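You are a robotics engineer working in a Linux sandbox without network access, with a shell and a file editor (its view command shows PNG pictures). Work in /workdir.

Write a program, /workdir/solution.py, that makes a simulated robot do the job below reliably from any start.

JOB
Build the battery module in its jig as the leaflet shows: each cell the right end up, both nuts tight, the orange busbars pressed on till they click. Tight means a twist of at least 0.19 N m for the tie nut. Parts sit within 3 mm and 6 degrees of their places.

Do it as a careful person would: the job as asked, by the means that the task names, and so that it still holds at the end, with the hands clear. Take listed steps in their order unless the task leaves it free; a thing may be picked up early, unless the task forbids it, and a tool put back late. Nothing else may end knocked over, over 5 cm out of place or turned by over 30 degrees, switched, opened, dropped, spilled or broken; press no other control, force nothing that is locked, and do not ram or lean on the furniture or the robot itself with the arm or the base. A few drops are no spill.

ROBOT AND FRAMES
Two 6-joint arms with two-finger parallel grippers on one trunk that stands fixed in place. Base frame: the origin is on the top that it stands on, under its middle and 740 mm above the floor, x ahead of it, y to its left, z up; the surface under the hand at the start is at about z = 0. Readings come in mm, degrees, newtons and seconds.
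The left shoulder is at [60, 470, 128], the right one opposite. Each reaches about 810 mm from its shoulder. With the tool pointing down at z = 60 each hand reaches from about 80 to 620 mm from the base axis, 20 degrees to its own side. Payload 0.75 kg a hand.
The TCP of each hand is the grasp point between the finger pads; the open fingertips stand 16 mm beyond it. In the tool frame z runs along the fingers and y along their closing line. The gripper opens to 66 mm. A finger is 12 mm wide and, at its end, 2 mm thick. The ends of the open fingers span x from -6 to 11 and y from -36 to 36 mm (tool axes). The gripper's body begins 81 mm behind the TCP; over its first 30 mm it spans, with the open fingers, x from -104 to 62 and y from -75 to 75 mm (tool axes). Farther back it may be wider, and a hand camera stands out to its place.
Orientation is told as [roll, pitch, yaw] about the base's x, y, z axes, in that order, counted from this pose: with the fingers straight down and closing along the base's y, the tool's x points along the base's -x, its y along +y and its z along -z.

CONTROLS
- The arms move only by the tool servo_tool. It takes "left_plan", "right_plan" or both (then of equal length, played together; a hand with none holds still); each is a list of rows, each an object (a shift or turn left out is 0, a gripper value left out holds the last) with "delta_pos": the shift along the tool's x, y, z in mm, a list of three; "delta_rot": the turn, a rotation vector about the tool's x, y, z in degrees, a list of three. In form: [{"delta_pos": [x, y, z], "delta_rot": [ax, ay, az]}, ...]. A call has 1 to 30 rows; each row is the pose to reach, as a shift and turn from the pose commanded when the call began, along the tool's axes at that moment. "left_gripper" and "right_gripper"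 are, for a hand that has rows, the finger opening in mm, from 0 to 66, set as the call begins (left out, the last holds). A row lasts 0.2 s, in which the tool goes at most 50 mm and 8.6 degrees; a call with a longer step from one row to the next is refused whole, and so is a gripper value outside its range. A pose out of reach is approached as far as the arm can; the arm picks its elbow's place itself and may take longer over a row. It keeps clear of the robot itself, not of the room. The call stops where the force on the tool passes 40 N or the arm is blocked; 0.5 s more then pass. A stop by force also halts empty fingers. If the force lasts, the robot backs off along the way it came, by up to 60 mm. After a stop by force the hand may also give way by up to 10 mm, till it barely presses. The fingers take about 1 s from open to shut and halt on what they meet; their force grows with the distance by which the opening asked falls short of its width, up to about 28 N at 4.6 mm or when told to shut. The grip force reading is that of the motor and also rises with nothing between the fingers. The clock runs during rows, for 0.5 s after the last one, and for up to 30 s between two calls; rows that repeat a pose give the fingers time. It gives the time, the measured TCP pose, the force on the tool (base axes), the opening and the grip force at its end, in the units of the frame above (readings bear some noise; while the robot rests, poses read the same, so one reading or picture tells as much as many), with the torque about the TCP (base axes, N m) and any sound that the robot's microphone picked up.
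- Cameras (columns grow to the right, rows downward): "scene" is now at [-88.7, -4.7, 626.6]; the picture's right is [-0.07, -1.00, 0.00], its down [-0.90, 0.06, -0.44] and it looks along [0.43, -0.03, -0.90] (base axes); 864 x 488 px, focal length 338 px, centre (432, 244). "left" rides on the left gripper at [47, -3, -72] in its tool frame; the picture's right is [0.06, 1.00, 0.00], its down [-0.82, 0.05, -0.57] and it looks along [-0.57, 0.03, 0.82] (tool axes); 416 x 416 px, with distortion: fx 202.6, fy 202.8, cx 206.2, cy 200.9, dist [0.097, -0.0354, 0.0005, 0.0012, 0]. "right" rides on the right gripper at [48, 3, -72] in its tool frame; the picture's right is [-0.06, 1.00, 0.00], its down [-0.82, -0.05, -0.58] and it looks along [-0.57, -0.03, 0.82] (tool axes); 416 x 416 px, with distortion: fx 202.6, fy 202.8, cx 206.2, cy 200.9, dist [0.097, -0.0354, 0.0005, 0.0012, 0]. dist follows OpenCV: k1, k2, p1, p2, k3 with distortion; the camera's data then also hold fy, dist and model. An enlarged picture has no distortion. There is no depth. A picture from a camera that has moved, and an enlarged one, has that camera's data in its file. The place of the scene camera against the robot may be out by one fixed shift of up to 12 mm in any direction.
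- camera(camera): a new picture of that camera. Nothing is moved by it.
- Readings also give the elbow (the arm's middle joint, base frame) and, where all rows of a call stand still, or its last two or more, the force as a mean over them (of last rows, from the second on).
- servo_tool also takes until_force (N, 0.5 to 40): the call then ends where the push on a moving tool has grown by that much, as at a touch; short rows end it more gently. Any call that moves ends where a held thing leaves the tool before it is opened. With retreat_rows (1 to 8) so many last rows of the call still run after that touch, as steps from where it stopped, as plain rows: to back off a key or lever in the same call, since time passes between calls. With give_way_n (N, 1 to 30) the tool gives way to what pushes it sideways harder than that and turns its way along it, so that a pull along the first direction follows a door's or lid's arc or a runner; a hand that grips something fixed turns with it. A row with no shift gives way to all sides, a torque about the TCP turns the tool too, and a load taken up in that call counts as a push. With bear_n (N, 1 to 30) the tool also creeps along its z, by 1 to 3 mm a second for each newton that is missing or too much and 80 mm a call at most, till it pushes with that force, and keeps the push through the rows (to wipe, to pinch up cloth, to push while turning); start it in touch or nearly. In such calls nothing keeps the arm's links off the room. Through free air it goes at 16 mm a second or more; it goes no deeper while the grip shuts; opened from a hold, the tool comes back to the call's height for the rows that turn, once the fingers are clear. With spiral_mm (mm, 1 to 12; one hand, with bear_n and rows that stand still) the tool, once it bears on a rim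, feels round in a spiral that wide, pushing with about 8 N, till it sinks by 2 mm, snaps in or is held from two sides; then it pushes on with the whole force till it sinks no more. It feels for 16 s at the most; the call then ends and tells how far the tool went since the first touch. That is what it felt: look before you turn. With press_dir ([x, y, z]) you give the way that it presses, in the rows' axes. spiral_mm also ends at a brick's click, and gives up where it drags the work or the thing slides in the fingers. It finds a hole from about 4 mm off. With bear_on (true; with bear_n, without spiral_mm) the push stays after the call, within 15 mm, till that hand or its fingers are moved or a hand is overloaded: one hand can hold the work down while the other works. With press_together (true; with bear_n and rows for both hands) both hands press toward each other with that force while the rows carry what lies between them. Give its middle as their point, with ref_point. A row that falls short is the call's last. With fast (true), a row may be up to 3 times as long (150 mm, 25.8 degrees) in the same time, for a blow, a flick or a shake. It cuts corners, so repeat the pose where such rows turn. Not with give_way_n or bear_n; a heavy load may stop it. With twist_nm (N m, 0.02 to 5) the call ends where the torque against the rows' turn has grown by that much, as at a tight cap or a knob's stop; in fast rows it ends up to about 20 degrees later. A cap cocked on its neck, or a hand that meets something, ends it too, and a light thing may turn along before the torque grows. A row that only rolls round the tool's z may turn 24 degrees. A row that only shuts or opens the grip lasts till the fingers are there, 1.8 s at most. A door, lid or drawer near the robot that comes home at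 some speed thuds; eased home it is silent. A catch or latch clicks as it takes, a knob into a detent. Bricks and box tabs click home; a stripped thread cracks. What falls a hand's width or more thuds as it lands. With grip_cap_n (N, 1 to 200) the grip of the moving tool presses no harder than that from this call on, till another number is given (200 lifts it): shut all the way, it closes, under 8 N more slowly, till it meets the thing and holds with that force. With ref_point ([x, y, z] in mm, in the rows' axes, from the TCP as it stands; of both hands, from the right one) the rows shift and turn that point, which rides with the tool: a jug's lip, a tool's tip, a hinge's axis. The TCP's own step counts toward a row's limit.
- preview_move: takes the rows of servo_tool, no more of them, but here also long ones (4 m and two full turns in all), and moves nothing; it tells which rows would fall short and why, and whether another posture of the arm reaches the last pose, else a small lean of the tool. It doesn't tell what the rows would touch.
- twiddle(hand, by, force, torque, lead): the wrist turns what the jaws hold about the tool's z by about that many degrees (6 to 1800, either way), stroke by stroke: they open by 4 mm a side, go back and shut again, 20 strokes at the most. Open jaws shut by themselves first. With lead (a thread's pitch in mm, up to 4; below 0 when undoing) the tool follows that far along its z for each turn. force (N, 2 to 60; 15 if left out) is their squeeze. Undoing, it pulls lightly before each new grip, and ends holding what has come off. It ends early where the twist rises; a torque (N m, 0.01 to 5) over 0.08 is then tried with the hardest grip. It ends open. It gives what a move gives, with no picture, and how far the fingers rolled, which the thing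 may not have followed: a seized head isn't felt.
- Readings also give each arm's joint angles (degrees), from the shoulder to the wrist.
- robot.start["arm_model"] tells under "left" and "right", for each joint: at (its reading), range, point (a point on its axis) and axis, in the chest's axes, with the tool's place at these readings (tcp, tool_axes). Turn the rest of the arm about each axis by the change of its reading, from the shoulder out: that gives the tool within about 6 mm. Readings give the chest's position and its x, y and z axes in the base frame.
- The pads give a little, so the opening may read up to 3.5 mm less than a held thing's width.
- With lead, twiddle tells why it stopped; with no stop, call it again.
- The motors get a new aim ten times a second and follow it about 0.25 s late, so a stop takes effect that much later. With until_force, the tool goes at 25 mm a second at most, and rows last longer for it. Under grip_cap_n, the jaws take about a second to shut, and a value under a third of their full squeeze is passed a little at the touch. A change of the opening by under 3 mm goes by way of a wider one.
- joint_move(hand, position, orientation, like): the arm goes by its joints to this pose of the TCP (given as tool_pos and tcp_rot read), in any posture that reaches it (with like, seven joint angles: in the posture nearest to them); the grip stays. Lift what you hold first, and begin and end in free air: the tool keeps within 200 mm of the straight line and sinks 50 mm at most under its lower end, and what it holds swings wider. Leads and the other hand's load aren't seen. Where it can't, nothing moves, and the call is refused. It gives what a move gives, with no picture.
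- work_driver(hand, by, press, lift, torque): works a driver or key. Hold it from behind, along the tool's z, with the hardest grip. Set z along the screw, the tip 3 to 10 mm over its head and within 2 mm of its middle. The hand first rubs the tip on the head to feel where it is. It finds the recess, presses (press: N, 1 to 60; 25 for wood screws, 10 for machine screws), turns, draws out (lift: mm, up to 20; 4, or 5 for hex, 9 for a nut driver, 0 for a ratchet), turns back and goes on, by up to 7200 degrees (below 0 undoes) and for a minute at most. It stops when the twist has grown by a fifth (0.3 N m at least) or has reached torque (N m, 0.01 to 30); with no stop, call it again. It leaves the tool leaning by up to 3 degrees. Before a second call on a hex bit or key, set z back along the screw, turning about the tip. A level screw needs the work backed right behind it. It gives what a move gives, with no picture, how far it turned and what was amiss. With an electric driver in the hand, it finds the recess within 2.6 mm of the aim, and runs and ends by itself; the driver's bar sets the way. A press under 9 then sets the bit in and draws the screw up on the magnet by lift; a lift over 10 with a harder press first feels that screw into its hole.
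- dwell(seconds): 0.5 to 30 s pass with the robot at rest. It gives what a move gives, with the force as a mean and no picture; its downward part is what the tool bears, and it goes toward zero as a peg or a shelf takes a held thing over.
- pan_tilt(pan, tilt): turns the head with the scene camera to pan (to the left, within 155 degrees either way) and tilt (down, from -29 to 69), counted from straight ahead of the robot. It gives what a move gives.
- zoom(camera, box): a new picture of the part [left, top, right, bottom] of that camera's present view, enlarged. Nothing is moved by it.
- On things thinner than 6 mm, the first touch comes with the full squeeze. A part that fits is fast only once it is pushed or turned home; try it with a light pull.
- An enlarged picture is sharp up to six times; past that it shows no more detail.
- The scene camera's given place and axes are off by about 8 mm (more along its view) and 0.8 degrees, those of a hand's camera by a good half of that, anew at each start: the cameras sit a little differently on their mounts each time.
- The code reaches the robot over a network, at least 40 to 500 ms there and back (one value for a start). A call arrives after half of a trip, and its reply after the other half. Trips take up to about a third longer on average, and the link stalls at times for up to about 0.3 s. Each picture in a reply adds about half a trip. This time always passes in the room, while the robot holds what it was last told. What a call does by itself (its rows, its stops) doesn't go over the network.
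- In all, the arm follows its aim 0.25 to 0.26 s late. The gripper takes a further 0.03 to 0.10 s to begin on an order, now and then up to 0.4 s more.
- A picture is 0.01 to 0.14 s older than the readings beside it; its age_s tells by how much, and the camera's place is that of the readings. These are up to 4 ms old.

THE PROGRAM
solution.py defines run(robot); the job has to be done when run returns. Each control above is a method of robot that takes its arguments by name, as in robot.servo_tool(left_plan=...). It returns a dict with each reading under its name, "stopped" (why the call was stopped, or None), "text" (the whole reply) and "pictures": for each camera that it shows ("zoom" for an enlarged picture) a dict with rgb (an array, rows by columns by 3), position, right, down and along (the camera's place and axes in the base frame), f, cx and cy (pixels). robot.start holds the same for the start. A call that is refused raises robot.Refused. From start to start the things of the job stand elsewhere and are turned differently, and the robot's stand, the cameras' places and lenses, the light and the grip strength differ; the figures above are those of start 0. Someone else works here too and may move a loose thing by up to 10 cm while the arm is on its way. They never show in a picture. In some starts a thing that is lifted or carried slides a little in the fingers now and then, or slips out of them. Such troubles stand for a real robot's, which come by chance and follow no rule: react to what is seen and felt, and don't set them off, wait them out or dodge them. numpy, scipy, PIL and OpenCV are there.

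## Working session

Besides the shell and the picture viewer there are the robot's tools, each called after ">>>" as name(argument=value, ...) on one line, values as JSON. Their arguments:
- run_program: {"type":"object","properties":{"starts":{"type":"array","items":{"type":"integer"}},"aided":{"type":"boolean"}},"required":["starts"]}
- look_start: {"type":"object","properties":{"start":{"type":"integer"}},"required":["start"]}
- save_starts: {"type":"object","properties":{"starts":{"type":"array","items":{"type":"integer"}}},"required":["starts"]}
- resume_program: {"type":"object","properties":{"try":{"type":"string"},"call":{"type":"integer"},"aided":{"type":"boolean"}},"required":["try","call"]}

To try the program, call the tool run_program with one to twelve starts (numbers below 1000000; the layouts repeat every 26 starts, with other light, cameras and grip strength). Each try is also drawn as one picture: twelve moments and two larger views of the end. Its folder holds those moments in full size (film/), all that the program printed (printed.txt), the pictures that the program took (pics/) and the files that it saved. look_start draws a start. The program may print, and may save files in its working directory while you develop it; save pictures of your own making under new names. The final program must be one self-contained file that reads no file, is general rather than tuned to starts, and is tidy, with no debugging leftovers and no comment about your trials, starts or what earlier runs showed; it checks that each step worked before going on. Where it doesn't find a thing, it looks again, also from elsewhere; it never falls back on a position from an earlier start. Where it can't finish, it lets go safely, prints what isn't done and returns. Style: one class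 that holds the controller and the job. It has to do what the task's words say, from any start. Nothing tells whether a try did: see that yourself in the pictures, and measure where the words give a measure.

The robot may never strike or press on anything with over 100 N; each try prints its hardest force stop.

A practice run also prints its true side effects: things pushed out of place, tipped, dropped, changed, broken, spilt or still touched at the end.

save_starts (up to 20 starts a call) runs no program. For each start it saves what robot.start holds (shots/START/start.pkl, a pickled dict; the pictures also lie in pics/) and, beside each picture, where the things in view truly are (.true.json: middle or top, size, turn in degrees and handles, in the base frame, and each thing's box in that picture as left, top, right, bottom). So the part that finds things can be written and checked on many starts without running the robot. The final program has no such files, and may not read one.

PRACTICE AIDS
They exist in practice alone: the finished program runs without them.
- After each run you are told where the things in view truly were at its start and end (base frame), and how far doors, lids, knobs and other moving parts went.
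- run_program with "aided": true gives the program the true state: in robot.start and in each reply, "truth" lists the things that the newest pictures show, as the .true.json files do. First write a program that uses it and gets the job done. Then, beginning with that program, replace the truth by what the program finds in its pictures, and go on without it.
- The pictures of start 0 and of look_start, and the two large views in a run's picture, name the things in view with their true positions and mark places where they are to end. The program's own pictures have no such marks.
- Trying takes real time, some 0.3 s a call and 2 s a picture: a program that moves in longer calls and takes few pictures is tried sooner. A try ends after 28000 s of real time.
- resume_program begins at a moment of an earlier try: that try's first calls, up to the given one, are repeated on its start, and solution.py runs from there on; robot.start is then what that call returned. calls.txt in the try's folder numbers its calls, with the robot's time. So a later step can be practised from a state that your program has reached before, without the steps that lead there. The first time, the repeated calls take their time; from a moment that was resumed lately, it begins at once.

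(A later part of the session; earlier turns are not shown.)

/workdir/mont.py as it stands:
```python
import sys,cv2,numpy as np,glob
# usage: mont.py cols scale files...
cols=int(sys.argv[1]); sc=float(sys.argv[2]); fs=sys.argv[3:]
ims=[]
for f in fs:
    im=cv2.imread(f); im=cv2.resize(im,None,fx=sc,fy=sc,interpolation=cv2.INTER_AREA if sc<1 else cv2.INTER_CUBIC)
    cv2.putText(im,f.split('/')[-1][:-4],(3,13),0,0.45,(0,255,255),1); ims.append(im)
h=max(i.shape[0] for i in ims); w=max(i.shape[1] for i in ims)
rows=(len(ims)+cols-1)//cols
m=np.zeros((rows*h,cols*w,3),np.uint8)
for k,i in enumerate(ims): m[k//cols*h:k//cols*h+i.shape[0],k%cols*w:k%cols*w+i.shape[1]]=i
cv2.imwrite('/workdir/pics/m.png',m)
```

View /workdir/pics/m.png

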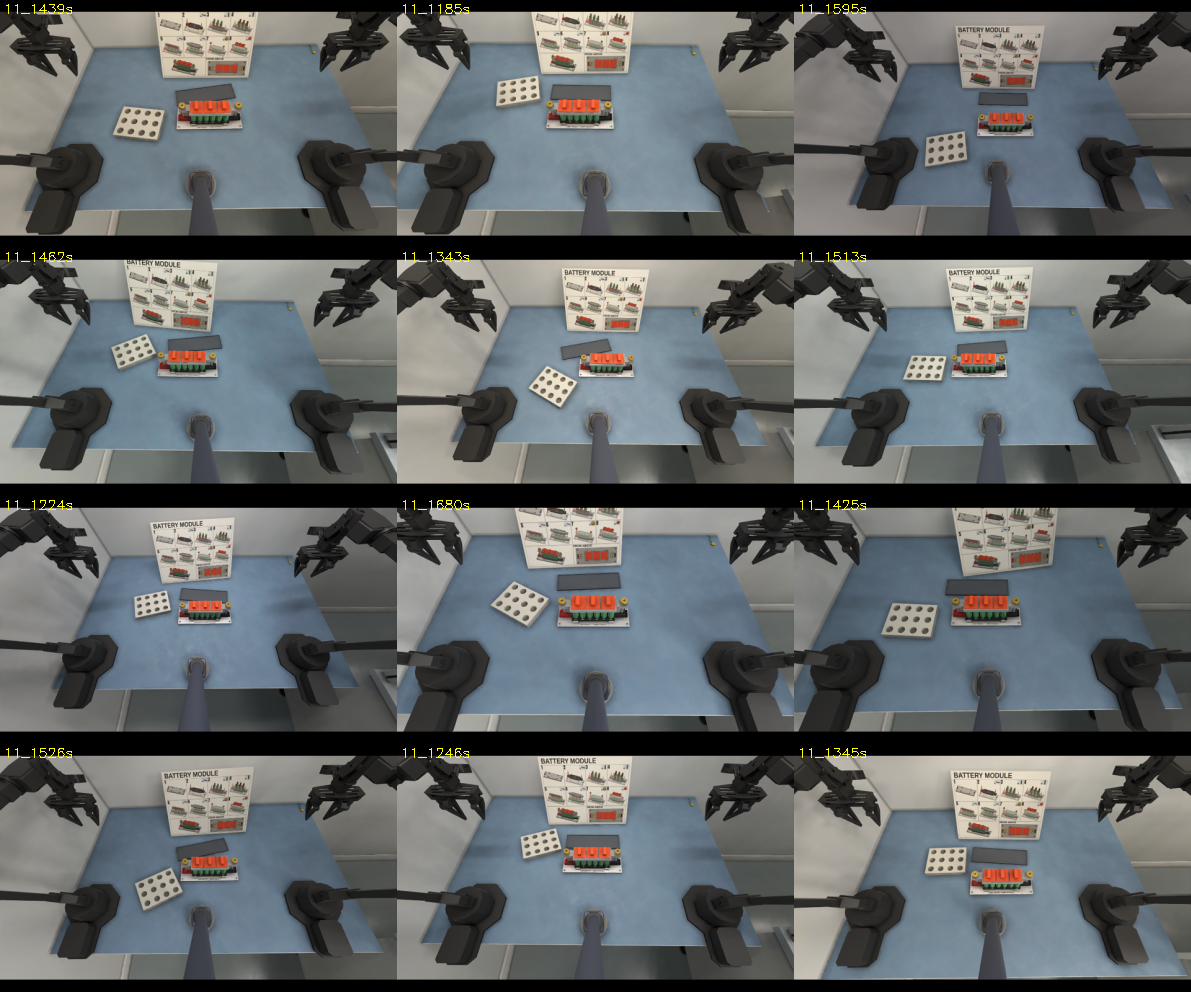

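>>> run_program(starts=[375,376,377,378,379,380,381,382,383,384,385,386])

```text
start 375: the program ran to its end; ended at 1664 s after 851 calls; force stops 0; side effects: none; picture: runs/070_start375/film.png
truly, at the start (base frame, mm): lower cell holder middle [69.0, -268.0, 47.0], turned 11.0 degrees; cooling plate middle [342.0, 331.0, 21.0], turned 107.0 degrees; upper cell holder middle [285.0, -365.0, 7.0], turned -76.0 degrees; module cell middle [119.0, 250.0, 39.0], turned -121.0 degrees; module cell middle [102.0, 311.0, 39.0], turned -74.0 degrees; module cell middle [57.0, 235.0, 39.0], turned -27.0 degrees; module cell middle [181.0, 264.0, 39.0], turned 20.0 degrees; module cell middle [114.0, 151.0, 39.0], turned 67.0 degrees; module cell middle [35.0, 197.0, 39.0], turned 114.0 degrees; module cell middle [74.0, 174.0, 39.0], turned 161.0 degrees; module cell middle [80.0, 273.0, 39.0], turned -152.0 degrees; module cell middle [97.0, 212.0, 39.0], turned -105.0 degrees; module cell middle [159.0, 226.0, 39.0], turned -58.0 degrees; module cell middle [141.0, 288.0, 39.0], turned -11.0 degrees; module cell middle [136.0, 188.0, 39.0], turned 36.0 degrees; insulated busbar middle [350.0, 101.0, 17.0], turned -81.0 degrees
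truly, at the end (base frame, mm): lower cell holder middle [222.0, -40.0, 57.0], turned -90.0 degrees; cooling plate middle [222.0, -41.0, 53.0], turned 90.0 degrees; upper cell holder middle [222.0, -41.0, 82.0], turned -90.0 degrees; module cell middle [204.0, -53.0, 49.0], turned 149.0 degrees; module cell middle [204.0, -80.0, 49.0], turned 117.0 degrees; module cell middle [205.0, 25.0, 49.0], turned -36.0 degrees; module cell middle [204.0, -27.0, 49.0], turned 44.0 degrees; module cell middle [204.0, -1.0, 49.0], turned 179.0 degrees; module cell middle [204.0, -106.0, 49.0], turned -95.0 degrees; insulated busbar middle [222.0, -93.0, 97.0], turned -90.0 degrees; insulated busbar middle [222.0, 11.0, 97.0], turned -90.0 degrees; insulated busbar middle [222.0, -41.0, 97.0], turned -91.0 degrees; tie nut middle [221.0, -146.0, 97.0], turned -18.0 degrees; tie nut middle [223.0, 66.0, 97.0], turned 139.0 degrees; graded cell tray middle [108.0, 231.0, 12.0], turned -121.0 degrees
Trouble with the upper holder: it is not where it was seen.
The module is built.

start 376: the program ran to its end; ended at 1303 s after 817 calls; force stops 0; side effects: none; picture: runs/070_start376/film.png
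truly, at the start (base frame, mm): lower cell holder middle [132.0, -282.0, 47.0], turned -55.0 degrees; cooling plate middle [433.0, 279.0, 21.0], turned -30.0 degrees; upper cell holder middle [337.0, -381.0, 7.0], turned -95.0 degrees; module cell middle [204.0, 248.0, 39.0], turned -81.0 degrees; module cell middle [152.0, 284.0, 39.0], turned -34.0 degrees; module cell middle [165.0, 197.0, 39.0], turned 13.0 degrees; module cell middle [243.0, 298.0, 39.0], turned 60.0 degrees; module cell middle [263.0, 168.0, 39.0], turned 107.0 degrees; module cell middle [172.0, 154.0, 39.0], turned 154.0 degrees; module cell middle [217.0, 161.0, 39.0], turned -159.0 degrees; module cell middle [158.0, 241.0, 39.0], turned -112.0 degrees; module cell middle [210.0, 204.0, 39.0], turned -65.0 degrees; module cell middle [249.0, 255.0, 39.0], turned -18.0 degrees; module cell middle [197.0, 291.0, 39.0], turned 29.0 degrees; module cell middle [256.0, 211.0, 39.0], turned 76.0 degrees; insulated busbar middle [431.0, 32.0, 17.0], turned -100.0 degrees
truly, at the end (base frame, mm): lower cell holder middle [272.0, -40.0, 57.0], turned -90.0 degrees; cooling plate middle [272.0, -39.0, 53.0], turned -90.0 degrees; upper cell holder middle [272.0, -40.0, 82.0], turned -90.0 degrees; module cell middle [254.0, 25.0, 49.0], turned 30.0 degrees; module cell middle [254.0, -53.0, 49.0], turned -136.0 degrees; module cell middle [290.0, -1.0, 49.0], turned 169.0 degrees; module cell middle [290.0, -79.0, 49.0], turned 118.0 degrees; module cell middle [254.0, -79.0, 49.0], turned 83.0 degrees; module cell middle [253.0, -105.0, 49.0], turned -130.0 degrees; module cell middle [254.0, -27.0, 49.0], turned 4.0 degrees; module cell middle [290.0, -27.0, 49.0], turned 172.0 degrees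; module cell middle [254.0, -1.0, 49.0], turned -162.0 degrees; module cell middle [290.0, -105.0, 49.0], turned 105.0 degrees; insulated busbar middle [272.0, -92.0, 97.0], turned -90.0 degrees; insulated busbar middle [272.0, 12.0, 97.0], turned -90.0 degrees; insulated busbar middle [272.0, -40.0, 97.0], turned -90.0 degrees
The module is built.

start 377: the program ran to its end; ended at 1292 s after 827 calls; force stops 0; side effects: none; picture: runs/070_start377/film.png
truly, at the start (base frame, mm): lower cell holder middle [209.0, -351.0, 47.0], turned -93.0 degrees; cooling plate middle [326.0, 452.0, 21.0], turned -129.0 degrees; upper cell holder middle [343.0, -305.0, 7.0], turned -97.0 degrees; module cell middle [226.0, 279.0, 39.0], turned -82.0 degrees; module cell middle [174.0, 317.0, 39.0], turned -35.0 degrees; module cell middle [186.0, 229.0, 39.0], turned 12.0 degrees; module cell middle [266.0, 329.0, 39.0], turned 59.0 degrees; module cell middle [283.0, 198.0, 39.0], turned 106.0 degrees; module cell middle [192.0, 186.0, 39.0], turned 153.0 degrees; module cell middle [237.0, 192.0, 39.0], turned -160.0 degrees; module cell middle [180.0, 273.0, 39.0], turned -113.0 degrees; module cell middle [231.0, 235.0, 39.0], turned -66.0 degrees; module cell middle [271.0, 285.0, 39.0], turned -19.0 degrees; module cell middle [220.0, 323.0, 39.0], turned 28.0 degrees; module cell middle [277.0, 241.0, 39.0], turned 75.0 degrees; insulated busbar middle [428.0, 79.0, 17.0], turned -84.0 degrees
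truly, at the end (base frame, mm): lower cell holder middle [272.0, 10.0, 57.0], turned -90.0 degrees; cooling plate middle [272.0, 10.0, 53.0], turned -90.0 degrees; upper cell holder middle [272.0, 10.0, 82.0], turned -90.0 degrees; module cell middle [254.0, 75.0, 49.0], turned 29.0 degrees; module cell middle [290.0, 75.0, 49.0], turned -169.0 degrees; module cell middle [254.0, -2.0, 49.0], turned -178.0 degrees; module cell middle [290.0, 49.0, 49.0], turned -152.0 degrees; module cell middle [290.0, -29.0, 49.0], turned 15.0 degrees; module cell middle [254.0, -29.0, 49.0], turned 61.0 degrees; module cell middle [254.0, -55.0, 49.0], turned -131.0 degrees; module cell middle [289.0, -3.0, 49.0], turned 55.0 degrees; module cell middle [254.0, 23.0, 49.0], turned 3.0 degrees; module cell middle [290.0, 23.0, 49.0], turned 150.0 degrees; module cell middle [254.0, 49.0, 49.0], turned 177.0 degrees; module cell middle [290.0, -55.0, 49.0], turned -36.0 degrees; insulated busbar middle [272.0, 62.0, 97.0], turned -90.0 degrees
Trouble with the upper holder: it is not where it was seen.
The module is built.

start 378: the program ran to its end; ended at 1438 s after 792 calls; force stops 0; side effects: none; picture: runs/070_start378/film.png
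truly, at the start (base frame, mm): lower cell holder middle [207.0, -179.0, 47.0], turned -55.0 degrees; cooling plate middle [264.0, 519.0, 21.0], turned -36.0 degrees; upper cell holder middle [365.0, -248.0, 7.0], turned -89.0 degrees; module cell middle [325.0, 346.0, 39.0], turned -93.0 degrees; module cell middle [282.0, 392.0, 39.0], turned -46.0 degrees; module cell middle [277.0, 304.0, 39.0], turned 1.0 degrees; module cell middle [374.0, 387.0, 39.0], turned 48.0 degrees; module cell middle [367.0, 256.0, 39.0], turned 95.0 degrees; module cell middle [275.0, 260.0, 39.0], turned 142.0 degrees; module cell middle [321.0, 258.0, 39.0], turned -171.0 degrees; module cell middle [280.0, 348.0, 39.0], turned -124.0 degrees; module cell middle [323.0, 302.0, 39.0], turned -77.0 degrees; module cell middle [371.0, 343.0, 39.0], turned -30.0 degrees; module cell middle [328.0, 390.0, 39.0], turned 17.0 degrees; module cell middle [369.0, 300.0, 39.0], turned 64.0 degrees; insulated busbar middle [438.0, 138.0, 17.0], turned -91.0 degrees
truly, at the end (base frame, mm): lower cell holder middle [272.0, 60.0, 57.0], turned -90.0 degrees; cooling plate middle [273.0, 60.0, 53.0], turned 90.0 degrees; upper cell holder middle [273.0, 60.0, 82.0], turned -90.0 degrees; module cell middle [290.0, 73.0, 49.0], turned -22.0 degrees; module cell middle [291.0, 125.0, 49.0], turned 84.0 degrees; module cell middle [291.0, -5.0, 49.0], turned 152.0 degrees; module cell middle [291.0, 99.0, 49.0], turned -81.0 degrees; module cell middle [291.0, 21.0, 49.0], turned 6.0 degrees; module cell middle [255.0, 21.0, 49.0], turned -7.0 degrees; module cell middle [254.0, -5.0, 49.0], turned 100.0 degrees; module cell middle [290.0, 47.0, 49.0], turned -35.0 degrees; module cell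 middle [255.0, 73.0, 49.0], turned -46.0 degrees; module cell middle [255.0, 125.0, 49.0], turned -121.0 degrees; module cell middle [255.0, 99.0, 49.0], turned 148.0 degrees; module cell middle [255.0, 47.0, 49.0], turned -25.0 degrees; insulated busbar middle [273.0, 112.0, 97.0], turned -90.0 degrees
The module is built.

start 379: the program ran to its end; ended at 1345 s after 765 calls; force stops 0; side effects: none; picture: runs/070_start379/film.png
truly, at the start (base frame, mm): lower cell holder middle [112.0, -114.0, 47.0], turned -84.0 degrees; cooling plate middle [501.0, 278.0, 21.0], turned -58.0 degrees; upper cell holder middle [263.0, -355.0, 7.0], turned -71.0 degrees; module cell middle [300.0, 285.0, 39.0], turned -67.0 degrees; module cell middle [241.0, 308.0, 39.0], turned -20.0 degrees; module cell middle [275.0, 227.0, 39.0], turned 27.0 degrees; module cell middle [326.0, 344.0, 39.0], turned 74.0 degrees; module cell middle [377.0, 222.0, 39.0], turned 121.0 degrees; module cell middle [292.0, 186.0, 39.0], turned 168.0 degrees; module cell middle [334.0, 204.0, 39.0], turned -145.0 degrees; module cell middle [258.0, 268.0, 39.0], turned -98.0 degrees; module cell middle [317.0, 245.0, 39.0], turned -51.0 degrees; module cell middle [343.0, 303.0, 39.0], turned -4.0 degrees; module cell middle [283.0, 326.0, 39.0], turned 43.0 degrees; module cell middle [360.0, 263.0, 39.0], turned 90.0 degrees; insulated busbar middle [421.0, 56.0, 17.0], turned -88.0 degrees
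truly, at the end (base frame, mm): lower cell holder middle [272.0, -40.0, 57.0], turned -90.0 degrees; cooling plate middle [272.0, -40.0, 53.0], turned -90.0 degrees; upper cell holder middle [272.0, -41.0, 82.0], turned -90.0 degrees; module cell middle [290.0, -28.0, 49.0], turned -17.0 degrees; module cell middle [254.0, 25.0, 49.0], turned 90.0 degrees; module cell middle [290.0, -106.0, 49.0], turned 57.0 degrees; module cell middle [290.0, -2.0, 49.0], turned 144.0 degrees; module cell middle [290.0, -80.0, 49.0], turned 32.0 degrees; module cell middle [254.0, -80.0, 49.0], turned 78.0 degrees; module cell middle [254.0, -106.0, 49.0], turned 125.0 degrees; module cell middle [254.0, -54.0, 49.0], turned 12.0 degrees; module cell middle [254.0, -27.0, 49.0], turned -143.0 degrees; module cell middle [290.0, 25.0, 49.0], turned -15.0 degrees; module cell middle [254.0, -1.0, 49.0], turned -167.0 degrees; module cell middle [290.0, -54.0, 49.0], turned 1.0 degrees; insulated busbar middle [272.0, 11.0, 97.0], turned -90.0 degrees
The module is built.

start 380: the program ran to its end; ended at 1429 s after 856 calls; force stops 0; side effects: none; picture: runs/070_start380/film.png
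truly, at the start (base frame, mm): lower cell holder middle [74.0, -242.0, 47.0], turned -68.0 degrees; cooling plate middle [333.0, 253.0, 21.0], turned -109.0 degrees; upper cell holder middle [243.0, -332.0, 7.0], turned -96.0 degrees; module cell middle [169.0, 279.0, 39.0], turned -72.0 degrees; module cell middle [112.0, 306.0, 39.0], turned -25.0 degrees; module cell middle [139.0, 223.0, 39.0], turned 22.0 degrees; module cell middle [199.0, 335.0, 39.0], turned 69.0 degrees; module cell middle [240.0, 209.0, 39.0], turned 116.0 degrees; module cell middle [153.0, 181.0, 39.0], turned 163.0 degrees; module cell middle [197.0, 195.0, 39.0], turned -150.0 degrees; module cell middle [125.0, 264.0, 39.0], turned -103.0 degrees; module cell middle [183.0, 237.0, 39.0], turned -56.0 degrees; module cell middle [213.0, 293.0, 39.0], turned -9.0 degrees; module cell middle [156.0, 321.0, 39.0], turned 38.0 degrees; module cell middle [227.0, 251.0, 39.0], turned 85.0 degrees; insulated busbar middle [344.0, 42.0, 17.0], turned -81.0 degrees
truly, at the end (base frame, mm): lower cell holder middle [222.0, -40.0, 57.0], turned -90.0 degrees; cooling plate middle [222.0, -40.0, 53.0], turned -90.0 degrees; upper cell holder middle [222.0, -39.0, 82.0], turned -90.0 degrees; module cell middle [240.0, -79.0, 49.0], turned 7.0 degrees; module cell middle [204.0, -79.0, 49.0], turned 53.0 degrees; module cell middle [204.0, -105.0, 49.0], turned 100.0 degrees; module cell middle [204.0, -27.0, 49.0], turned 76.0 degrees; module cell middle [204.0, 26.0, 49.0], turned 161.0 degrees; module cell middle [204.0, 0.0, 49.0], turned -132.0 degrees; module cell middle [204.0, -52.0, 49.0], turned -99.0 degrees; insulated busbar middle [222.0, 13.0, 97.0], turned -90.0 degrees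; insulated busbar middle [222.0, -39.0, 97.0], turned -90.0 degrees; insulated busbar middle [222.0, -91.0, 97.0], turned -90.0 degrees; tie nut middle [222.0, -146.0, 97.0], turned -18.0 degrees; tie nut middle [222.0, 66.0, 97.0], turned 131.0 degrees; graded cell tray middle [176.0, 258.0, 12.0], turned -72.0 degrees
The module is built.

start 381: the program ran to its end; ended at 1385 s after 857 calls; force stops 0; side effects: none; picture: runs/070_start381/film.png
truly, at the start (base frame, mm): lower cell holder middle [129.0, -249.0, 47.0], turned -116.0 degrees; cooling plate middle [431.0, 331.0, 21.0], turned -105.0 degrees; upper cell holder middle [325.0, -330.0, 7.0], turned -93.0 degrees; module cell middle [277.0, 303.0, 39.0], turned -92.0 degrees; module cell middle [233.0, 349.0, 39.0], turned -45.0 degrees; module cell middle [229.0, 261.0, 39.0], turned 2.0 degrees; module cell middle [325.0, 345.0, 39.0], turned 49.0 degrees; module cell middle [320.0, 213.0, 39.0], turned 96.0 degrees; module cell middle [228.0, 217.0, 39.0], turned 143.0 degrees; module cell middle [274.0, 215.0, 39.0], turned -170.0 degrees; module cell middle [231.0, 305.0, 39.0], turned -123.0 degrees; module cell middle [275.0, 259.0, 39.0], turned -76.0 degrees; module cell middle [323.0, 301.0, 39.0], turned -29.0 degrees; module cell middle [279.0, 347.0, 39.0], turned 18.0 degrees; module cell middle [321.0, 257.0, 39.0], turned 65.0 degrees; insulated busbar middle [442.0, 135.0, 17.0], turned -93.0 degrees
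truly, at the end (base frame, mm): lower cell holder middle [272.0, 10.0, 57.0], turned -90.0 degrees; cooling plate middle [272.0, 9.0, 53.0], turned -90.0 degrees; upper cell holder middle [272.0, 9.0, 82.0], turned -90.0 degrees; module cell middle [254.0, 75.0, 49.0], turned 16.0 degrees; module cell middle [290.0, 74.0, 49.0], turned 163.0 degrees; module cell middle [254.0, -4.0, 49.0], turned 170.0 degrees; module cell middle [290.0, 48.0, 49.0], turned 98.0 degrees; module cell middle [290.0, -30.0, 49.0], turned 7.0 degrees; module cell middle [254.0, -30.0, 49.0], turned 12.0 degrees; module cell middle [253.0, -56.0, 49.0], turned 99.0 degrees; module cell middle [290.0, -4.0, 49.0], turned -13.0 degrees; module cell middle [254.0, 22.0, 49.0], turned -27.0 degrees; module cell middle [290.0, 22.0, 49.0], turned 1.0 degrees; module cell middle [254.0, 48.0, 49.0], turned 104.0 degrees; module cell middle [290.0, -56.0, 49.0], turned 76.0 degrees; insulated busbar middle [272.0, -43.0, 97.0], turned -90.0 degrees
Trouble with a busbar: it is not in the hand.
The module is built.

start 382: the program ran to its end; ended at 1534 s after 975 calls; force stops 0; side effects: none; picture: runs/070_start382/film.png
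truly, at the start (base frame, mm): lower cell holder middle [135.0, -127.0, 47.0], turned -80.0 degrees; cooling plate middle [352.0, 464.0, 21.0], turned 137.0 degrees; upper cell holder middle [285.0, -271.0, 7.0], turned -84.0 degrees; module cell middle [145.0, 296.0, 39.0], turned -61.0 degrees; module cell middle [83.0, 313.0, 39.0], turned -14.0 degrees; module cell middle [125.0, 236.0, 39.0], turned 33.0 degrees; module cell middle [164.0, 357.0, 39.0], turned 80.0 degrees; module cell middle [227.0, 241.0, 39.0], turned 127.0 degrees; module cell middle [147.0, 197.0, 39.0], turned 174.0 degrees; module cell middle [187.0, 219.0, 39.0], turned -139.0 degrees; module cell middle [104.0, 274.0, 39.0], turned -92.0 degrees; module cell middle [166.0, 258.0, 39.0], turned -45.0 degrees; module cell middle [185.0, 319.0, 39.0], turned 2.0 degrees; module cell middle [123.0, 335.0, 39.0], turned 49.0 degrees; module cell middle [206.0, 280.0, 39.0], turned 96.0 degrees; insulated busbar middle [375.0, 238.0, 17.0], turned -81.0 degrees
truly, at the end (base frame, mm): lower cell holder middle [272.0, 60.0, 57.0], turned -90.0 degrees; cooling plate middle [272.0, 59.0, 53.0], turned -90.0 degrees; upper cell holder middle [272.0, 60.0, 82.0], turned -90.0 degrees; module cell middle [290.0, 73.0, 49.0], turned 149.0 degrees; module cell middle [290.0, -5.0, 49.0], turned 164.0 degrees; module cell middle [290.0, 99.0, 49.0], turned 179.0 degrees; module cell middle [290.0, 21.0, 49.0], turned -102.0 degrees; module cell middle [254.0, 21.0, 49.0], turned 24.0 degrees; module cell middle [254.0, -5.0, 49.0], turned -8.0 degrees; module cell middle [254.0, 72.0, 49.0], turned 85.0 degrees; module cell middle [254.0, 125.0, 49.0], turned -176.0 degrees; module cell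 middle [254.0, 99.0, 49.0], turned -100.0 degrees; module cell middle [254.0, 47.0, 49.0], turned -153.0 degrees; insulated busbar middle [272.0, 8.0, 97.0], turned -90.0 degrees; insulated busbar middle [272.0, 112.0, 97.0], turned -90.0 degrees; insulated busbar middle [272.0, 60.0, 97.0], turned -90.0 degrees
Trouble with a plus-up cell: it was set down and needs a new look.
Trouble with a tie nut: it is not where it was seen.
Trouble with a tie nut: it was set down and needs a new look.
The module is built.

start 383: the program ran to its end; ended at 1689 s after 877 calls; force stops 0; side effects: none; picture: runs/070_start383/film.png
truly, at the start (base frame, mm): lower cell holder middle [132.0, -241.0, 47.0], turned 139.0 degrees; cooling plate middle [312.0, 398.0, 21.0], turned 1.0 degrees; upper cell holder middle [349.0, -281.0, 7.0], turned -85.0 degrees; module cell middle [204.0, 256.0, 39.0], turned -124.0 degrees; module cell middle [190.0, 318.0, 39.0], turned -77.0 degrees; module cell middle [141.0, 245.0, 39.0], turned -30.0 degrees; module cell middle [266.0, 267.0, 39.0], turned 17.0 degrees; module cell middle [193.0, 157.0, 39.0], turned 64.0 degrees; module cell middle [117.0, 208.0, 39.0], turned 111.0 degrees; module cell middle [155.0, 183.0, 39.0], turned 158.0 degrees; module cell middle [166.0, 281.0, 39.0], turned -155.0 degrees; module cell middle [179.0, 219.0, 39.0], turned -108.0 degrees; module cell middle [242.0, 230.0, 39.0], turned -61.0 degrees; module cell middle [228.0, 292.0, 39.0], turned -14.0 degrees; module cell middle [218.0, 194.0, 39.0], turned 33.0 degrees; insulated busbar middle [410.0, 164.0, 17.0], turned -78.0 degrees
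truly, at the end (base frame, mm): lower cell holder middle [272.0, 10.0, 57.0], turned -90.0 degrees; cooling plate middle [272.0, 9.0, 53.0], turned 90.0 degrees; upper cell holder middle [272.0, 10.0, 82.0], turned -90.0 degrees; module cell middle [254.0, -3.0, 49.0], turned -153.0 degrees; module cell middle [254.0, -30.0, 49.0], turned 94.0 degrees; module cell middle [255.0, 74.0, 49.0], turned -59.0 degrees; module cell middle [254.0, 23.0, 49.0], turned 14.0 degrees; module cell middle [290.0, -30.0, 49.0], turned 10.0 degrees; module cell middle [254.0, 48.0, 49.0], turned 97.0 degrees; module cell middle [253.0, -56.0, 49.0], turned -58.0 degrees; insulated busbar middle [272.0, -42.0, 97.0], turned -90.0 degrees; insulated busbar middle [272.0, 62.0, 97.0], turned -90.0 degrees; insulated busbar middle [272.0, 10.0, 97.0], turned 90.0 degrees; tie nut middle [272.0, -96.0, 97.0], turned -51.0 degrees; tie nut middle [273.0, 116.0, 97.0], turned 139.0 degrees; graded cell tray middle [192.0, 237.0, 12.0], turned -124.0 degrees
The module is built.

start 384: the program ran to its end; ended at 1272 s after 828 calls; force stops 0; side effects: none; picture: runs/070_start384/film.png
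truly, at the start (base frame, mm): lower cell holder middle [170.0, -170.0, 47.0], turned 35.0 degrees; cooling plate middle [363.0, 528.0, 21.0], turned -29.0 degrees; upper cell holder middle [361.0, -224.0, 7.0], turned -88.0 degrees; module cell middle [281.0, 348.0, 39.0], turned -62.0 degrees; module cell middle [220.0, 365.0, 39.0], turned -15.0 degrees; module cell middle [261.0, 287.0, 39.0], turned 32.0 degrees; module cell middle [301.0, 408.0, 39.0], turned 79.0 degrees; module cell middle [363.0, 292.0, 39.0], turned 126.0 degrees; module cell middle [282.0, 249.0, 39.0], turned 173.0 degrees; module cell middle [322.0, 270.0, 39.0], turned -140.0 degrees; module cell middle [240.0, 326.0, 39.0], turned -93.0 degrees; module cell middle [302.0, 309.0, 39.0], turned -46.0 degrees; module cell middle [322.0, 369.0, 39.0], turned 1.0 degrees; module cell middle [260.0, 387.0, 39.0], turned 48.0 degrees; module cell middle [342.0, 331.0, 39.0], turned 95.0 degrees; insulated busbar middle [426.0, 139.0, 17.0], turned -97.0 degrees
truly, at the end (base frame, mm): lower cell holder middle [272.0, 60.0, 57.0], turned -90.0 degrees; cooling plate middle [271.0, 59.0, 53.0], turned -90.0 degrees; upper cell holder middle [272.0, 59.0, 82.0], turned -90.0 degrees; module cell middle [290.0, 72.0, 49.0], turned 87.0 degrees; module cell middle [254.0, 124.0, 49.0], turned 151.0 degrees; module cell middle [290.0, -6.0, 49.0], turned 142.0 degrees; module cell middle [290.0, 98.0, 49.0], turned -152.0 degrees; module cell middle [290.0, 20.0, 49.0], turned 36.0 degrees; module cell middle [254.0, 20.0, 49.0], turned 44.0 degrees; module cell middle [253.0, -6.0, 49.0], turned 130.0 degrees; module cell middle [254.0, 46.0, 49.0], turned 58.0 degrees; module cell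 middle [254.0, 72.0, 49.0], turned 24.0 degrees; module cell middle [290.0, 124.0, 49.0], turned 92.0 degrees; module cell middle [254.0, 98.0, 49.0], turned -163.0 degrees; module cell middle [290.0, 47.0, 49.0], turned 107.0 degrees; insulated busbar middle [272.0, 7.0, 97.0], turned -89.0 degrees
The module is built.

start 385: the program ran to its end; ended at 1353 s after 835 calls; force stops 0; side effects: none; picture: runs/070_start385/film.png
truly, at the start (base frame, mm): lower cell holder middle [119.0, -167.0, 47.0], turned -70.0 degrees; cooling plate middle [72.0, 258.0, 21.0], turned 92.0 degrees; upper cell holder middle [271.0, -351.0, 7.0], turned -100.0 degrees; module cell middle [247.0, 252.0, 39.0], turned -96.0 degrees; module cell middle [206.0, 300.0, 39.0], turned -49.0 degrees; module cell middle [197.0, 212.0, 39.0], turned -2.0 degrees; module cell middle [298.0, 291.0, 39.0], turned 45.0 degrees; module cell middle [284.0, 159.0, 39.0], turned 92.0 degrees; module cell middle [193.0, 169.0, 39.0], turned 139.0 degrees; module cell middle [239.0, 164.0, 39.0], turned -174.0 degrees; module cell middle [202.0, 256.0, 39.0], turned -127.0 degrees; module cell middle [243.0, 208.0, 39.0], turned -80.0 degrees; module cell middle [293.0, 247.0, 39.0], turned -33.0 degrees; module cell middle [252.0, 295.0, 39.0], turned 14.0 degrees; module cell middle [289.0, 203.0, 39.0], turned 61.0 degrees; insulated busbar middle [336.0, 44.0, 17.0], turned -91.0 degrees
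truly, at the end (base frame, mm): lower cell holder middle [222.0, -40.0, 57.0], turned -90.0 degrees; cooling plate middle [222.0, -41.0, 53.0], turned 89.0 degrees; upper cell holder middle [222.0, -40.0, 82.0], turned -90.0 degrees; module cell middle [205.0, 25.0, 49.0], turned -6.0 degrees; module cell middle [240.0, 25.0, 49.0], turned 61.0 degrees; module cell middle [204.0, -53.0, 49.0], turned 86.0 degrees; module cell middle [240.0, -1.0, 49.0], turned 96.0 degrees; module cell middle [240.0, -79.0, 49.0], turned 3.0 degrees; module cell middle [204.0, -79.0, 49.0], turned 169.0 degrees; module cell middle [204.0, -105.0, 49.0], turned -144.0 degrees; module cell middle [240.0, -53.0, 49.0], turned 43.0 degrees; module cell middle [204.0, -27.0, 49.0], turned -168.0 degrees; module cell middle [241.0, -27.0, 49.0], turned -123.0 degrees; module cell middle [205.0, -1.0, 49.0], turned 124.0 degrees; module cell middle [240.0, -105.0, 49.0], turned -30.0 degrees; insulated busbar middle [222.0, 12.0, 97.0], turned -90.0 degrees
The module is built.

start 386: the program ran to its end; ended at 1219 s after 757 calls; force stops 0; side effects: none; picture: runs/070_start386/film.png
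truly, at the start (base frame, mm): lower cell holder middle [81.0, -237.0, 47.0], turned 170.0 degrees; cooling plate middle [288.0, 477.0, 21.0], turned -75.0 degrees; upper cell holder middle [475.0, -377.0, 7.0], turned 168.0 degrees; module cell middle [258.0, 276.0, 39.0], turned -91.0 degrees; module cell middle [213.0, 321.0, 39.0], turned -44.0 degrees; module cell middle [211.0, 233.0, 39.0], turned 3.0 degrees; module cell middle [305.0, 319.0, 39.0], turned 50.0 degrees; module cell middle [302.0, 187.0, 39.0], turned 97.0 degrees; module cell middle [210.0, 189.0, 39.0], turned 144.0 degrees; module cell middle [256.0, 188.0, 39.0], turned -169.0 degrees; module cell middle [212.0, 277.0, 39.0], turned -122.0 degrees; module cell middle [257.0, 232.0, 39.0], turned -75.0 degrees; module cell middle [304.0, 275.0, 39.0], turned -28.0 degrees; module cell middle [259.0, 320.0, 39.0], turned 19.0 degrees; module cell middle [303.0, 231.0, 39.0], turned 66.0 degrees; insulated busbar middle [414.0, 107.0, 17.0], turned -87.0 degrees
truly, at the end (base frame, mm): lower cell holder middle [272.0, 10.0, 57.0], turned -90.0 degrees; cooling plate middle [271.0, 9.0, 53.0], turned 90.0 degrees; upper cell holder middle [272.0, 10.0, 82.0], turned -90.0 degrees; module cell middle [253.0, 75.0, 49.0], turned 78.0 degrees; module cell middle [254.0, -3.0, 49.0], turned -168.0 degrees; module cell middle [290.0, 49.0, 49.0], turned -121.0 degrees; module cell middle [254.0, -29.0, 49.0], turned 107.0 degrees; module cell middle [254.0, -55.0, 49.0], turned -160.0 degrees; module cell middle [254.0, 23.0, 49.0], turned 174.0 degrees; module cell middle [290.0, 23.0, 49.0], turned -139.0 degrees; module cell middle [254.0, 49.0, 49.0], turned 169.0 degrees; module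 cell middle [290.0, -55.0, 49.0], turned -25.0 degrees; insulated busbar middle [272.0, 62.0, 97.0], turned -90.0 degrees; insulated busbar middle [272.0, 10.0, 97.0], turned -90.0 degrees; insulated busbar middle [271.0, -42.0, 97.0], turned -91.0 degrees; tie nut middle [272.0, 116.0, 97.0], turned -54.0 degrees
The module is built.
```

```bash
cd /workdir && sed -n 1,385p solution.py
```

```text
"""Builds the battery module in its jig, in the leaflet's order.

Every part has a model of its edges.  One Kalman filter holds the poses of the parts and the errors
of the arms and cameras, and each picture corrects it by matching those edges.  The arms are steered
joint by joint, with a lead that takes up their friction.  Lengths are in mm, angles in degrees.
"""
import itertools
import re
from collections import Counter
from types import SimpleNamespace as Record

import cv2
import numpy as np
from scipy.spatial import ConvexHull
from scipy.spatial.transform import Rotation

X, Y, Z = np.eye(3)
DOWN = np.diag([-1.0, 1.0, -1.0])  # the tool's axes at roll = pitch = yaw = 0
RAD = np.pi / 180


# ---------------------------------------------------------------- poses (4 x 4 matrices)

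def norm(v):
    return float(np.linalg.norm(v))


def skew(v):
    return np.array([[0, -v[2], v[1]], [v[2], 0, -v[0]], [-v[1], v[0], 0.0]])


def rot(vector):
    angle = norm(vector)
    K = skew(vector) / max(angle, 1e-12)
    return np.eye(3) + np.sin(angle * RAD) * K + (1 - np.cos(angle * RAD)) * K @ K


def pose(at=(0, 0, 0), axes=None, yaw=0.0):
    T = np.eye(4)
    T[:3, :3] = rot(yaw * Z) if axes is None else axes
    T[:3, 3] = at
    return T


def inv(T):
    return pose(-T[:3, :3].T @ T[:3, 3], T[:3, :3].T)


def apply(T, points):
    return np.asarray(points, float) @ T[:3, :3].T + T[:3, 3]


def nudge(T, step):
    """T shifted by step[:3] and turned about its own origin by step[3:], in the outer axes."""
    return pose(T[:3, 3] + step[:3], rot(step[3:]) @ T[:3, :3])


def gap(A, B):
    """The step that nudges B onto A."""
    turn = Rotation.from_matrix(A[:3, :3] @ B[:3, :3].T).as_rotvec(degrees=True)
    return np.r_[A[:3, 3] - B[:3, 3], turn]


def lever(arm):
    """Turns a step about one point into the same step about a point that lies `arm` further."""
    L = np.eye(6)
    L[:3, 3:] = -skew(arm) * RAD
    return L


def turned(R):
    """Turns a step into other axes."""
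    return np.kron(np.eye(2), R)


def raised(T, height):
    return pose(T[:3, 3] + height * Z, T[:3, :3])


def heading(v):
    return float(np.degrees(np.arctan2(v[1], v[0])))


def wrap(angle):
    return (angle + 180.0) % 360.0 - 180.0


def lean(T):
    """The angle between the z axis of T and the upright."""
    return float(np.degrees(np.arccos(np.clip(T[2, 2], -1, 1))))


# ---------------------------------------------------------------- edge models
# A row of a model: point, direction, own side, the face's normal, the other face's normal (only for
# an edge that counts as an outline), tint, the least cosine at which the face can be seen, and whether
# the edge is sure to show.

LIGHT, DARK, RED, WARM, GREEN = range(5)  # what an edge's own side has more of


def edge_rows(points, along, inward, face, other, tint, least=0.12):
    n = len(points)
    vectors = [np.broadcast_to(v, (n, 3)) for v in (points, along, inward, face, other)]
    return np.hstack(vectors + [np.tile([tint, least, 1.0], (n, 1))])


def faint(rows):
    return np.c_[rows[:, :17], np.zeros(len(rows))]


def line(a, b, inward, face, tint, other=(0, 0, 0), step=3.0):
    a, b = np.array(a, float), np.array(b, float)
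    n = max(2, round(norm(b - a) / step))
    return edge_rows(a + np.outer((np.arange(n) + 0.5) / n, b - a), (b - a) / norm(b - a), inward, face, other, tint)


def ring(centre, r, tint, n=20, face=Z, rim=False, least=0.12, own=-1):
    """The edge of a disc, or with no face that of a flank; as a rim, it counts only where it is an outline."""
    a = np.arange(n) * 2 * np.pi / n
    out = np.c_[np.cos(a), np.sin(a), 0 * a]
    face = out if face is None else face
    return edge_rows(np.array(centre) + r * out, np.cross(Z, out), own * out, face, out * rim, tint, least)


def top(x, y, z, tint, sides='xXyY', step=3.0):
    """The edges of a rectangle that faces up; x and X name its low and high side in x."""
    ends = {'x': ((x[0], y[0]), (x[0], y[1]), X), 'X': ((x[1], y[0]), (x[1], y[1]), -X),
            'y': ((x[0], y[0]), (x[1], y[0]), Y), 'Y': ((x[0], y[1]), (x[1], y[1]), -Y)}
    return np.vstack([line((*a, z), (*b, z), inward, Z, tint, step=step) for a, b, inward in map(ends.get, sides)])


def outline(x, y, z, tint, skip='', step=3.0):
    """The outline of a box, without the edges of the faces named in skip."""
    span, axes, names, rows = (x, y, z), np.eye(3), ('xX', 'yY', 'zZ'), []
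    for k, i, j in ((0, 1, 2), (1, 2, 0), (2, 0, 1)):
        for a, b in ((0, 0), (0, 1), (1, 0), (1, 1)):
            if names[i][a] not in skip and names[j][b] not in skip:
                ends = [axes[i] * span[i][a] + axes[j] * span[j][b] + axes[k] * end for end in span[k]]
                one, two = axes[i] * (2 * a - 1), axes[j] * (2 * b - 1)
                rows.append(line(*ends, -(one + two), one, tint, two, step))
    return np.vstack(rows)


def box(x, y, z):
    return np.array([(a, b, c) for a in x for b in y for c in z], float)


def cylinder(x, r, z):
    return np.array([(x + r * np.cos(a), r * np.sin(a), c) for a in np.arange(12) * np.pi / 6 for c in z])


def model(edges, solids, flanks=(), marks=(), bevel=0.15):
    """Edges, convex solids (as corners), flanks of upright cylinders as (x, radius, heights, tint),
    and marks that tell its ends apart, as (points, whether they are red)."""
    return Record(rows=np.vstack(edges), flanks=flanks, marks=marks, bevel=bevel, corners=np.vstack(solids),
                  planes=[np.unique(ConvexHull(s).equations.round(5), axis=0) for s in solids])


def hidden(shape, eye, points, grow):
    """Which points lie behind the shape's solids (grown by so many mm), seen from the eye."""
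    result = np.zeros(len(points), bool)
    for planes in shape.planes:
        rate = (points - eye) @ planes[:, :3].T
        t = (grow - planes[:, :3] @ eye - planes[:, 3]) / np.where(abs(rate) < 1e-9, 1e-9, rate)
        result |= np.where(rate < 0, t, 0.0).max(1) < np.where(rate >= 0, t, 1.0).min(1)
    return result


def depth_in(shape, points):
    """How deep each point lies in the shape's solids; below zero outside them."""
    return np.max([-(points @ planes[:, :3].T + planes[:, 3]).max(1) for planes in shape.planes], axis=0)


def facing(shape, eye):
    """Point, direction, own side, tint and sureness of the edge samples that the shape shows to the eye."""
    rows = shape.rows
    sight = eye - rows[:, :3]
    sight /= np.linalg.norm(sight, axis=1, keepdims=True)
    one, two = (sight * rows[:, 9:12]).sum(1), (sight * rows[:, 12:15]).sum(1)
    is_outline = (one * two < 0) & (np.minimum(abs(one), abs(two)) > 0.03)
    found = [rows[np.where(rows[:, 12:15].any(1), is_outline, one > rows[:, 16])]]
    for x, r, heights, tint in shape.flanks:
        away = eye[:2] - (x, 0)
        for side in (-1, 1) if norm(away) > 1.8 * r else ():
            out = rot((heading(away) + side * np.arccos(r / norm(away)) / RAD) * Z)[:, 0]
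            found.append(faint(edge_rows(x * X + r * out + np.outer(heights, Z), Z, -out, out, 0.0, tint)))
    rows = np.vstack(found)
    rows = rows[(rows[:, 16] > 0.5) | ~hidden(shape, eye, rows[:, :3], -0.6)]
    return rows[:, :3], rows[:, 3:6], rows[:, 6:9], rows[:, 15].astype(int), rows[:, 17] > 0


# ---------------------------------------------------------------- pictures

def tints(rgb):
    """How light, dark, red, warm and green the colours are."""
    r, g, b = rgb[..., 0], rgb[..., 1], rgb[..., 2]
    total = r + g + b + 30.0
    light = np.log(total)
    return np.stack([light, -light, 2.5 * (r - g) / total, 2.5 * (r - b) / total, 2.0 * (2 * g - r - b) / total], -1)


def camera_pose(picture):
    axes = np.array([picture[k] for k in ('right', 'down', 'along')], float).T
    return pose(picture['position'], Rotation.from_matrix(axes).as_matrix())


def make_view(picture):
    """A picture without distortion, made ready for matching."""
    rgb = cv2.GaussianBlur(picture['rgb'].astype(np.float32), (0, 0), 0.6)
    return Record(rgb=rgb, tints=tints(rgb), size=np.array(rgb.shape[1::-1]), f=picture['f'],
                  centre=np.array([picture['cx'], picture['cy']]) - 0.5, told=camera_pose(picture))


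def project(view, points):
    """Pixels of points that are given in the camera's axes."""
    return points[..., :2] / np.maximum(points[..., 2:], 1.0) * view.f + view.centre


def in_picture(view, points, margin=3):
    pixels = project(view, points)
    return (points[..., 2] > 10) & (pixels > margin).all(-1) & (pixels < view.size - 1 - margin).all(-1)


def pixels_at(view, layer, points):
    """What a layer of a view holds at some points in the camera's axes."""
    u = np.clip(np.rint(project(view, points)).astype(int), 0, view.size - 1)
    return layer[u[..., 1], u[..., 0]]


def frame_around(view, points, most):
    """A box of the view's own shape around points in the camera's axes, enlarging by `most` at the most."""
    pixels = np.clip(project(view, points), 0, view.size)
    low, high = pixels.min(0), pixels.max(0)
    size = view.size * np.clip(((high - low) / view.size).max(), 1 / most, 1.0)
    corner = np.clip((low + high - size) / 2, 0, view.size - size)
    return [int(v) for v in np.r_[corner, corner + size]]


def edge_normals(view, points, along, inward):
    """Unit normals of edges in the picture, pointing to their own side."""
    pixels = project(view, points)
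    step = project(view, points + 0.1 * along) - pixels
    normals = step[:, ::-1] * (1, -1) / (np.linalg.norm(step, axis=1, keepdims=True) + 1e-12)
    return normals * np.sign(((project(view, points + 0.1 * inward) - pixels) * normals).sum(1))[:, None]


def contrast(view, pixels, normals, tint, width):
    """For each set of pixels, how clearly the picture has the expected edges there."""
    def tint_at(spots):
        u = np.clip(np.rint(spots).astype(int), 0, view.size - 1)
        return view.tints[u[..., 1], u[..., 0], tint]
    return np.clip(tint_at(pixels + width * normals) - tint_at(pixels - width * normals), -0.1, 0.3).mean(-1)


def find_edges(view, pixels, normals, tint, reach):
    """Offsets of the three clearest fitting edges along each normal (nan where there is none)."""
    def colours(spots):
        u = spots.astype(np.float32)
        return cv2.remap(view.rgb, u[..., 0], u[..., 1], cv2.INTER_LINEAR, borderMode=cv2.BORDER_REPLICATE)
    steps = np.arange(-reach - 3.0, reach + 3.1, 0.5)
    spots = pixels[:, None] + normals[:, None] * steps[None, :, None]
    side = normals[:, None, ::-1] * (0.8, -0.8)
    rgb = (colours(spots) + colours(spots + side) + colours(spots - side)) / 3
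    own = np.take_along_axis(tints(rgb), tint[:, None, None], 2)[..., 0]
    rise = own[:, 6:] - own[:, :-6]
    peak = np.zeros_like(rise, bool)
    peak[:, 1:-1] = (rise[:, 1:-1] >= rise[:, :-2]) & (rise[:, 1:-1] > rise[:, 2:])
    score = np.where(peak & (rise > 0.08), rise, 0.0)
    best = np.argsort(-score, axis=1)[:, :3]
    strength = np.take_along_axis(score, best, 1)
    # The exact place is where the colour itself changes fastest.
    rows = np.arange(len(pixels))[:, None]
    swing = rgb[rows, best + 6] - rgb[rows, best]
    near = np.clip(best[..., None] + np.arange(-1, 8), 1, len(steps) - 2)
    slope = ((rgb[rows[..., None], near + 1] - rgb[rows[..., None], near - 1]) * swing[:, :, None]).sum(3)
    weight = np.maximum(slope - 0.5 * slope.max(2, keepdims=True), 0.0) + 1e-9
    return np.where(strength > 0.3 * strength[:, :1], (weight * steps[near]).sum(2) / weight.sum(2), np.nan)


def search_table(view, camera, shape, level, area, yaws, grid=2.0):
    """Places where a shape may stand at a level within an area, best first, as (score, pose)."""
    rows = shape.rows
    rows = rows[(abs(rows[:, 5]) < 0.1) & (rows[:, 11] + rows[:, 14] > 0.5) & (rows[:, 17] > 0)]  # level, on top, sure
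    rows = rows[np.linspace(0, len(rows) - 1, min(len(rows), 110)).astype(int)]
    pad = int(np.linalg.norm(rows[:, :2], axis=1).max() / grid) + 2
    xs, ys = (np.arange(low - pad * grid, high + pad * grid, grid) for low, high in area)
    nx, ny = len(xs) - 2 * pad, len(ys) - 2 * pad
    layers, slopes = {}, {}

    def slope(height, tint, sector):
        if (height, tint) not in layers:
            points = apply(inv(camera), np.stack(np.meshgrid(xs, ys, [level + height], indexing='ij'), -1)[:, :, 0])
            u = project(view, points).astype(np.float32)
            smooth = cv2.GaussianBlur(view.tints[..., tint], (0, 0), max(0.3, 0.4 * grid * view.f / camera[2, 3]))
            flat = cv2.remap(smooth, u[..., 0], u[..., 1], cv2.INTER_LINEAR, borderMode=cv2.BORDER_REPLICATE)
            layers[height, tint] = np.float32(np.gradient(flat)) * 2 * in_picture(view, points)
        if (height, tint, sector) not in slopes:
            gx, gy = layers[height, tint]
            c, s = np.float32(np.cos(sector * np.pi / 8)), np.float32(np.sin(sector * np.pi / 8))
            slopes[height, tint, sector] = np.clip(c * gx + s * gy - 0.5 * abs(s * gx - c * gy), -0.05, 0.25)
        return slopes[height, tint, sector]

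    best, best_yaw = np.full((nx, ny), -1.0, np.float32), np.zeros((nx, ny))
    for yaw in yaws:
        R, score = rot(yaw * Z), np.zeros((nx, ny), np.float32)
        for row in rows:
            i, j = np.rint((R @ row[:3])[:2] / grid).astype(int) + pad
            score += slope(round(row[2]), int(row[15]), round(heading(R @ row[6:9]) / 22.5) % 16)[i:i + nx, j:j + ny]
        best_yaw[score > best] = yaw
        best = np.maximum(best, score)
    peaks = np.argwhere(best == cv2.dilate(best, np.ones((9, 9), np.uint8)))
    peaks = peaks[np.argsort(-best[tuple(peaks.T)])[:24]]
    return [(best[i, j] / len(rows) / 0.25, pose((xs[i + pad], ys[j + pad], level), yaw=best_yaw[i, j]))
            for i, j in peaks]


def pixel_rates(view, points, origin):
    """How the pixels of a body's points move with a step of the body about its origin."""
    x, y, z = points.T
    by_point = view.f / z[:, None, None] * np.stack([np.c_[z / z, 0 * z, -x / z], np.c_[0 * z, z / z, -y / z]], 1)
    return np.concatenate([by_point, np.cross((points - origin)[:, None], by_point) * RAD], 2)


def rough_step(view, samples, start, cov):
    """The likely step from start that lays the edges best onto the picture, by a narrowing random search."""
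    points, along, inward, tint, _ = (part[::len(part) // 120 + 1] for part in samples)
    points, R = apply(start, points), start[:3, :3]
    normals, pixels = edge_normals(view, points, along @ R.T, inward @ R.T), project(view, points)
    root = np.linalg.cholesky(cov)
    rates = pixel_rates(view, points, start[:3, 3]) @ root
    across = np.einsum('ni,nij->nj', normals, rates)
    power, axes = np.linalg.eigh(across.T @ across / len(points))
    spread, rates = np.sqrt(np.maximum(power, 1e-9)), rates @ axes
    if spread.max() < 1.0:
        return np.zeros(6)
    random = np.random.default_rng(0)
    draws = 1.4 * random.normal(size=(4000 if spread.max() > 5 else 800, 6)) * np.minimum(spread / 3, 1)
    draws[0] = 0
    for width in (4.0, 3.0, 2.5, 2.0, 1.5)[0 if spread.max() > 5 else 2:]:
        moved = pixels + (draws @ rates.reshape(-1, 6).T).reshape(len(draws), -1, 2)
        best = draws[np.argsort(0.001 * (draws ** 2).sum(1) - contrast(view, moved, normals, tint, width))[:30]]
        jitter = random.normal(size=(900, 6)) * np.minimum(0.5 * width / spread, 0.5)
        draws = np.vstack([best, np.repeat(best, 30, axis=0) + jitter])
    return root @ axes @ best[0]


def fit_pose(view, samples, start, cov, bevel):
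    """Fits a body's pose in the camera's axes, given its expected pose and that pose's covariance.

    Gives the step from start, what the picture alone says about that step (information and pull), and
    the share of the sure edge samples that found their edge.  As the light on its bevels makes a body look
    a little fatter or thinner, a common offset of its edges is fitted too.
    """
    points, along, inward, tint, sure = samples
    step, stiffness = rough_step(view, samples, start, cov), np.linalg.inv(cov)
    tolerance = max(1.0, 0.35 * view.f / np.median(apply(start, points)[:, 2]))
    swell = 0.0
    for reach in tolerance * np.array([4.0, 3.0, 2.0, 2.0]):
        T = nudge(start, step)
        seen, R = apply(T, points), T[:3, :3]
        normals = edge_normals(view, seen, along @ R.T, inward @ R.T)
        rates = np.einsum('ni,nij->nj', normals, pixel_rates(view, seen, T[:3, 3]))
        by_swell = view.f / seen[:, 2]
        offsets = np.nan_to_num(find_edges(view, project(view, seen), normals, tint, reach), nan=99.0)
        offsets += (rates @ step)[:, None]
        for _ in range(4):
            misses = offsets - (rates @ step + by_swell * swell)[:, None]
            nearest = np.arange(len(misses)), abs(misses).argmin(1)
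            miss, offset = misses[nearest], offsets[nearest]
            weight = np.maximum(1 - (miss / reach) ** 2, 0) ** 2 * min(1.0, 80 / len(miss)) / (0.5 * tolerance) ** 2
            to_swell = weight * by_swell / (weight @ by_swell ** 2 + 1 / bevel ** 2)
            weighted = weight[:, None] * (rates - np.outer(by_swell, to_swell @ rates))
            information, pull = weighted.T @ rates, weighted.T @ offset
            step = np.linalg.solve(information + stiffness, pull)
            swell = to_swell @ (offset - rates @ step)
    hit, lengthwise = abs(miss) < tolerance, abs(along[:, 0]) > 0.7
    shares = [hit[group].mean() + 0.2 for group in (sure & lengthwise, sure & ~lengthwise) if group.sum() > 5]
    return Record(step=step, information=information, pull=pull, share=min([hit[sure].mean()] + shares),
                  surprise=np.sqrt(step @ stiffness @ step))


# ---------------------------------------------------------------- the parts
# A part's origin is under its middle; x runs from the jig's red end to its black end.

JIG_TOP, HOLDER_TOP, SOCKET_FLOOR, SHOULDER, STUD_TOP = 10.0, 22.0, 4.0, 65.0, 93.0
```

```bash
cd /workdir && python mont.py 3 0.62 runs/070_start*/film/11_* && echo ok; ls runs/070_start375/pics | tail -8; ls runs/070_start375/pics | wc -l; df -h /workdir | tail -1
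```

```text
ok
894_zoom.json
894_zoom.png
896_zoom.json
896_zoom.png
899_zoom.json
899_zoom.png
909_zoom.json
909_zoom.png
514
/dev/vda        252G  9.5G   72G  12% /
```

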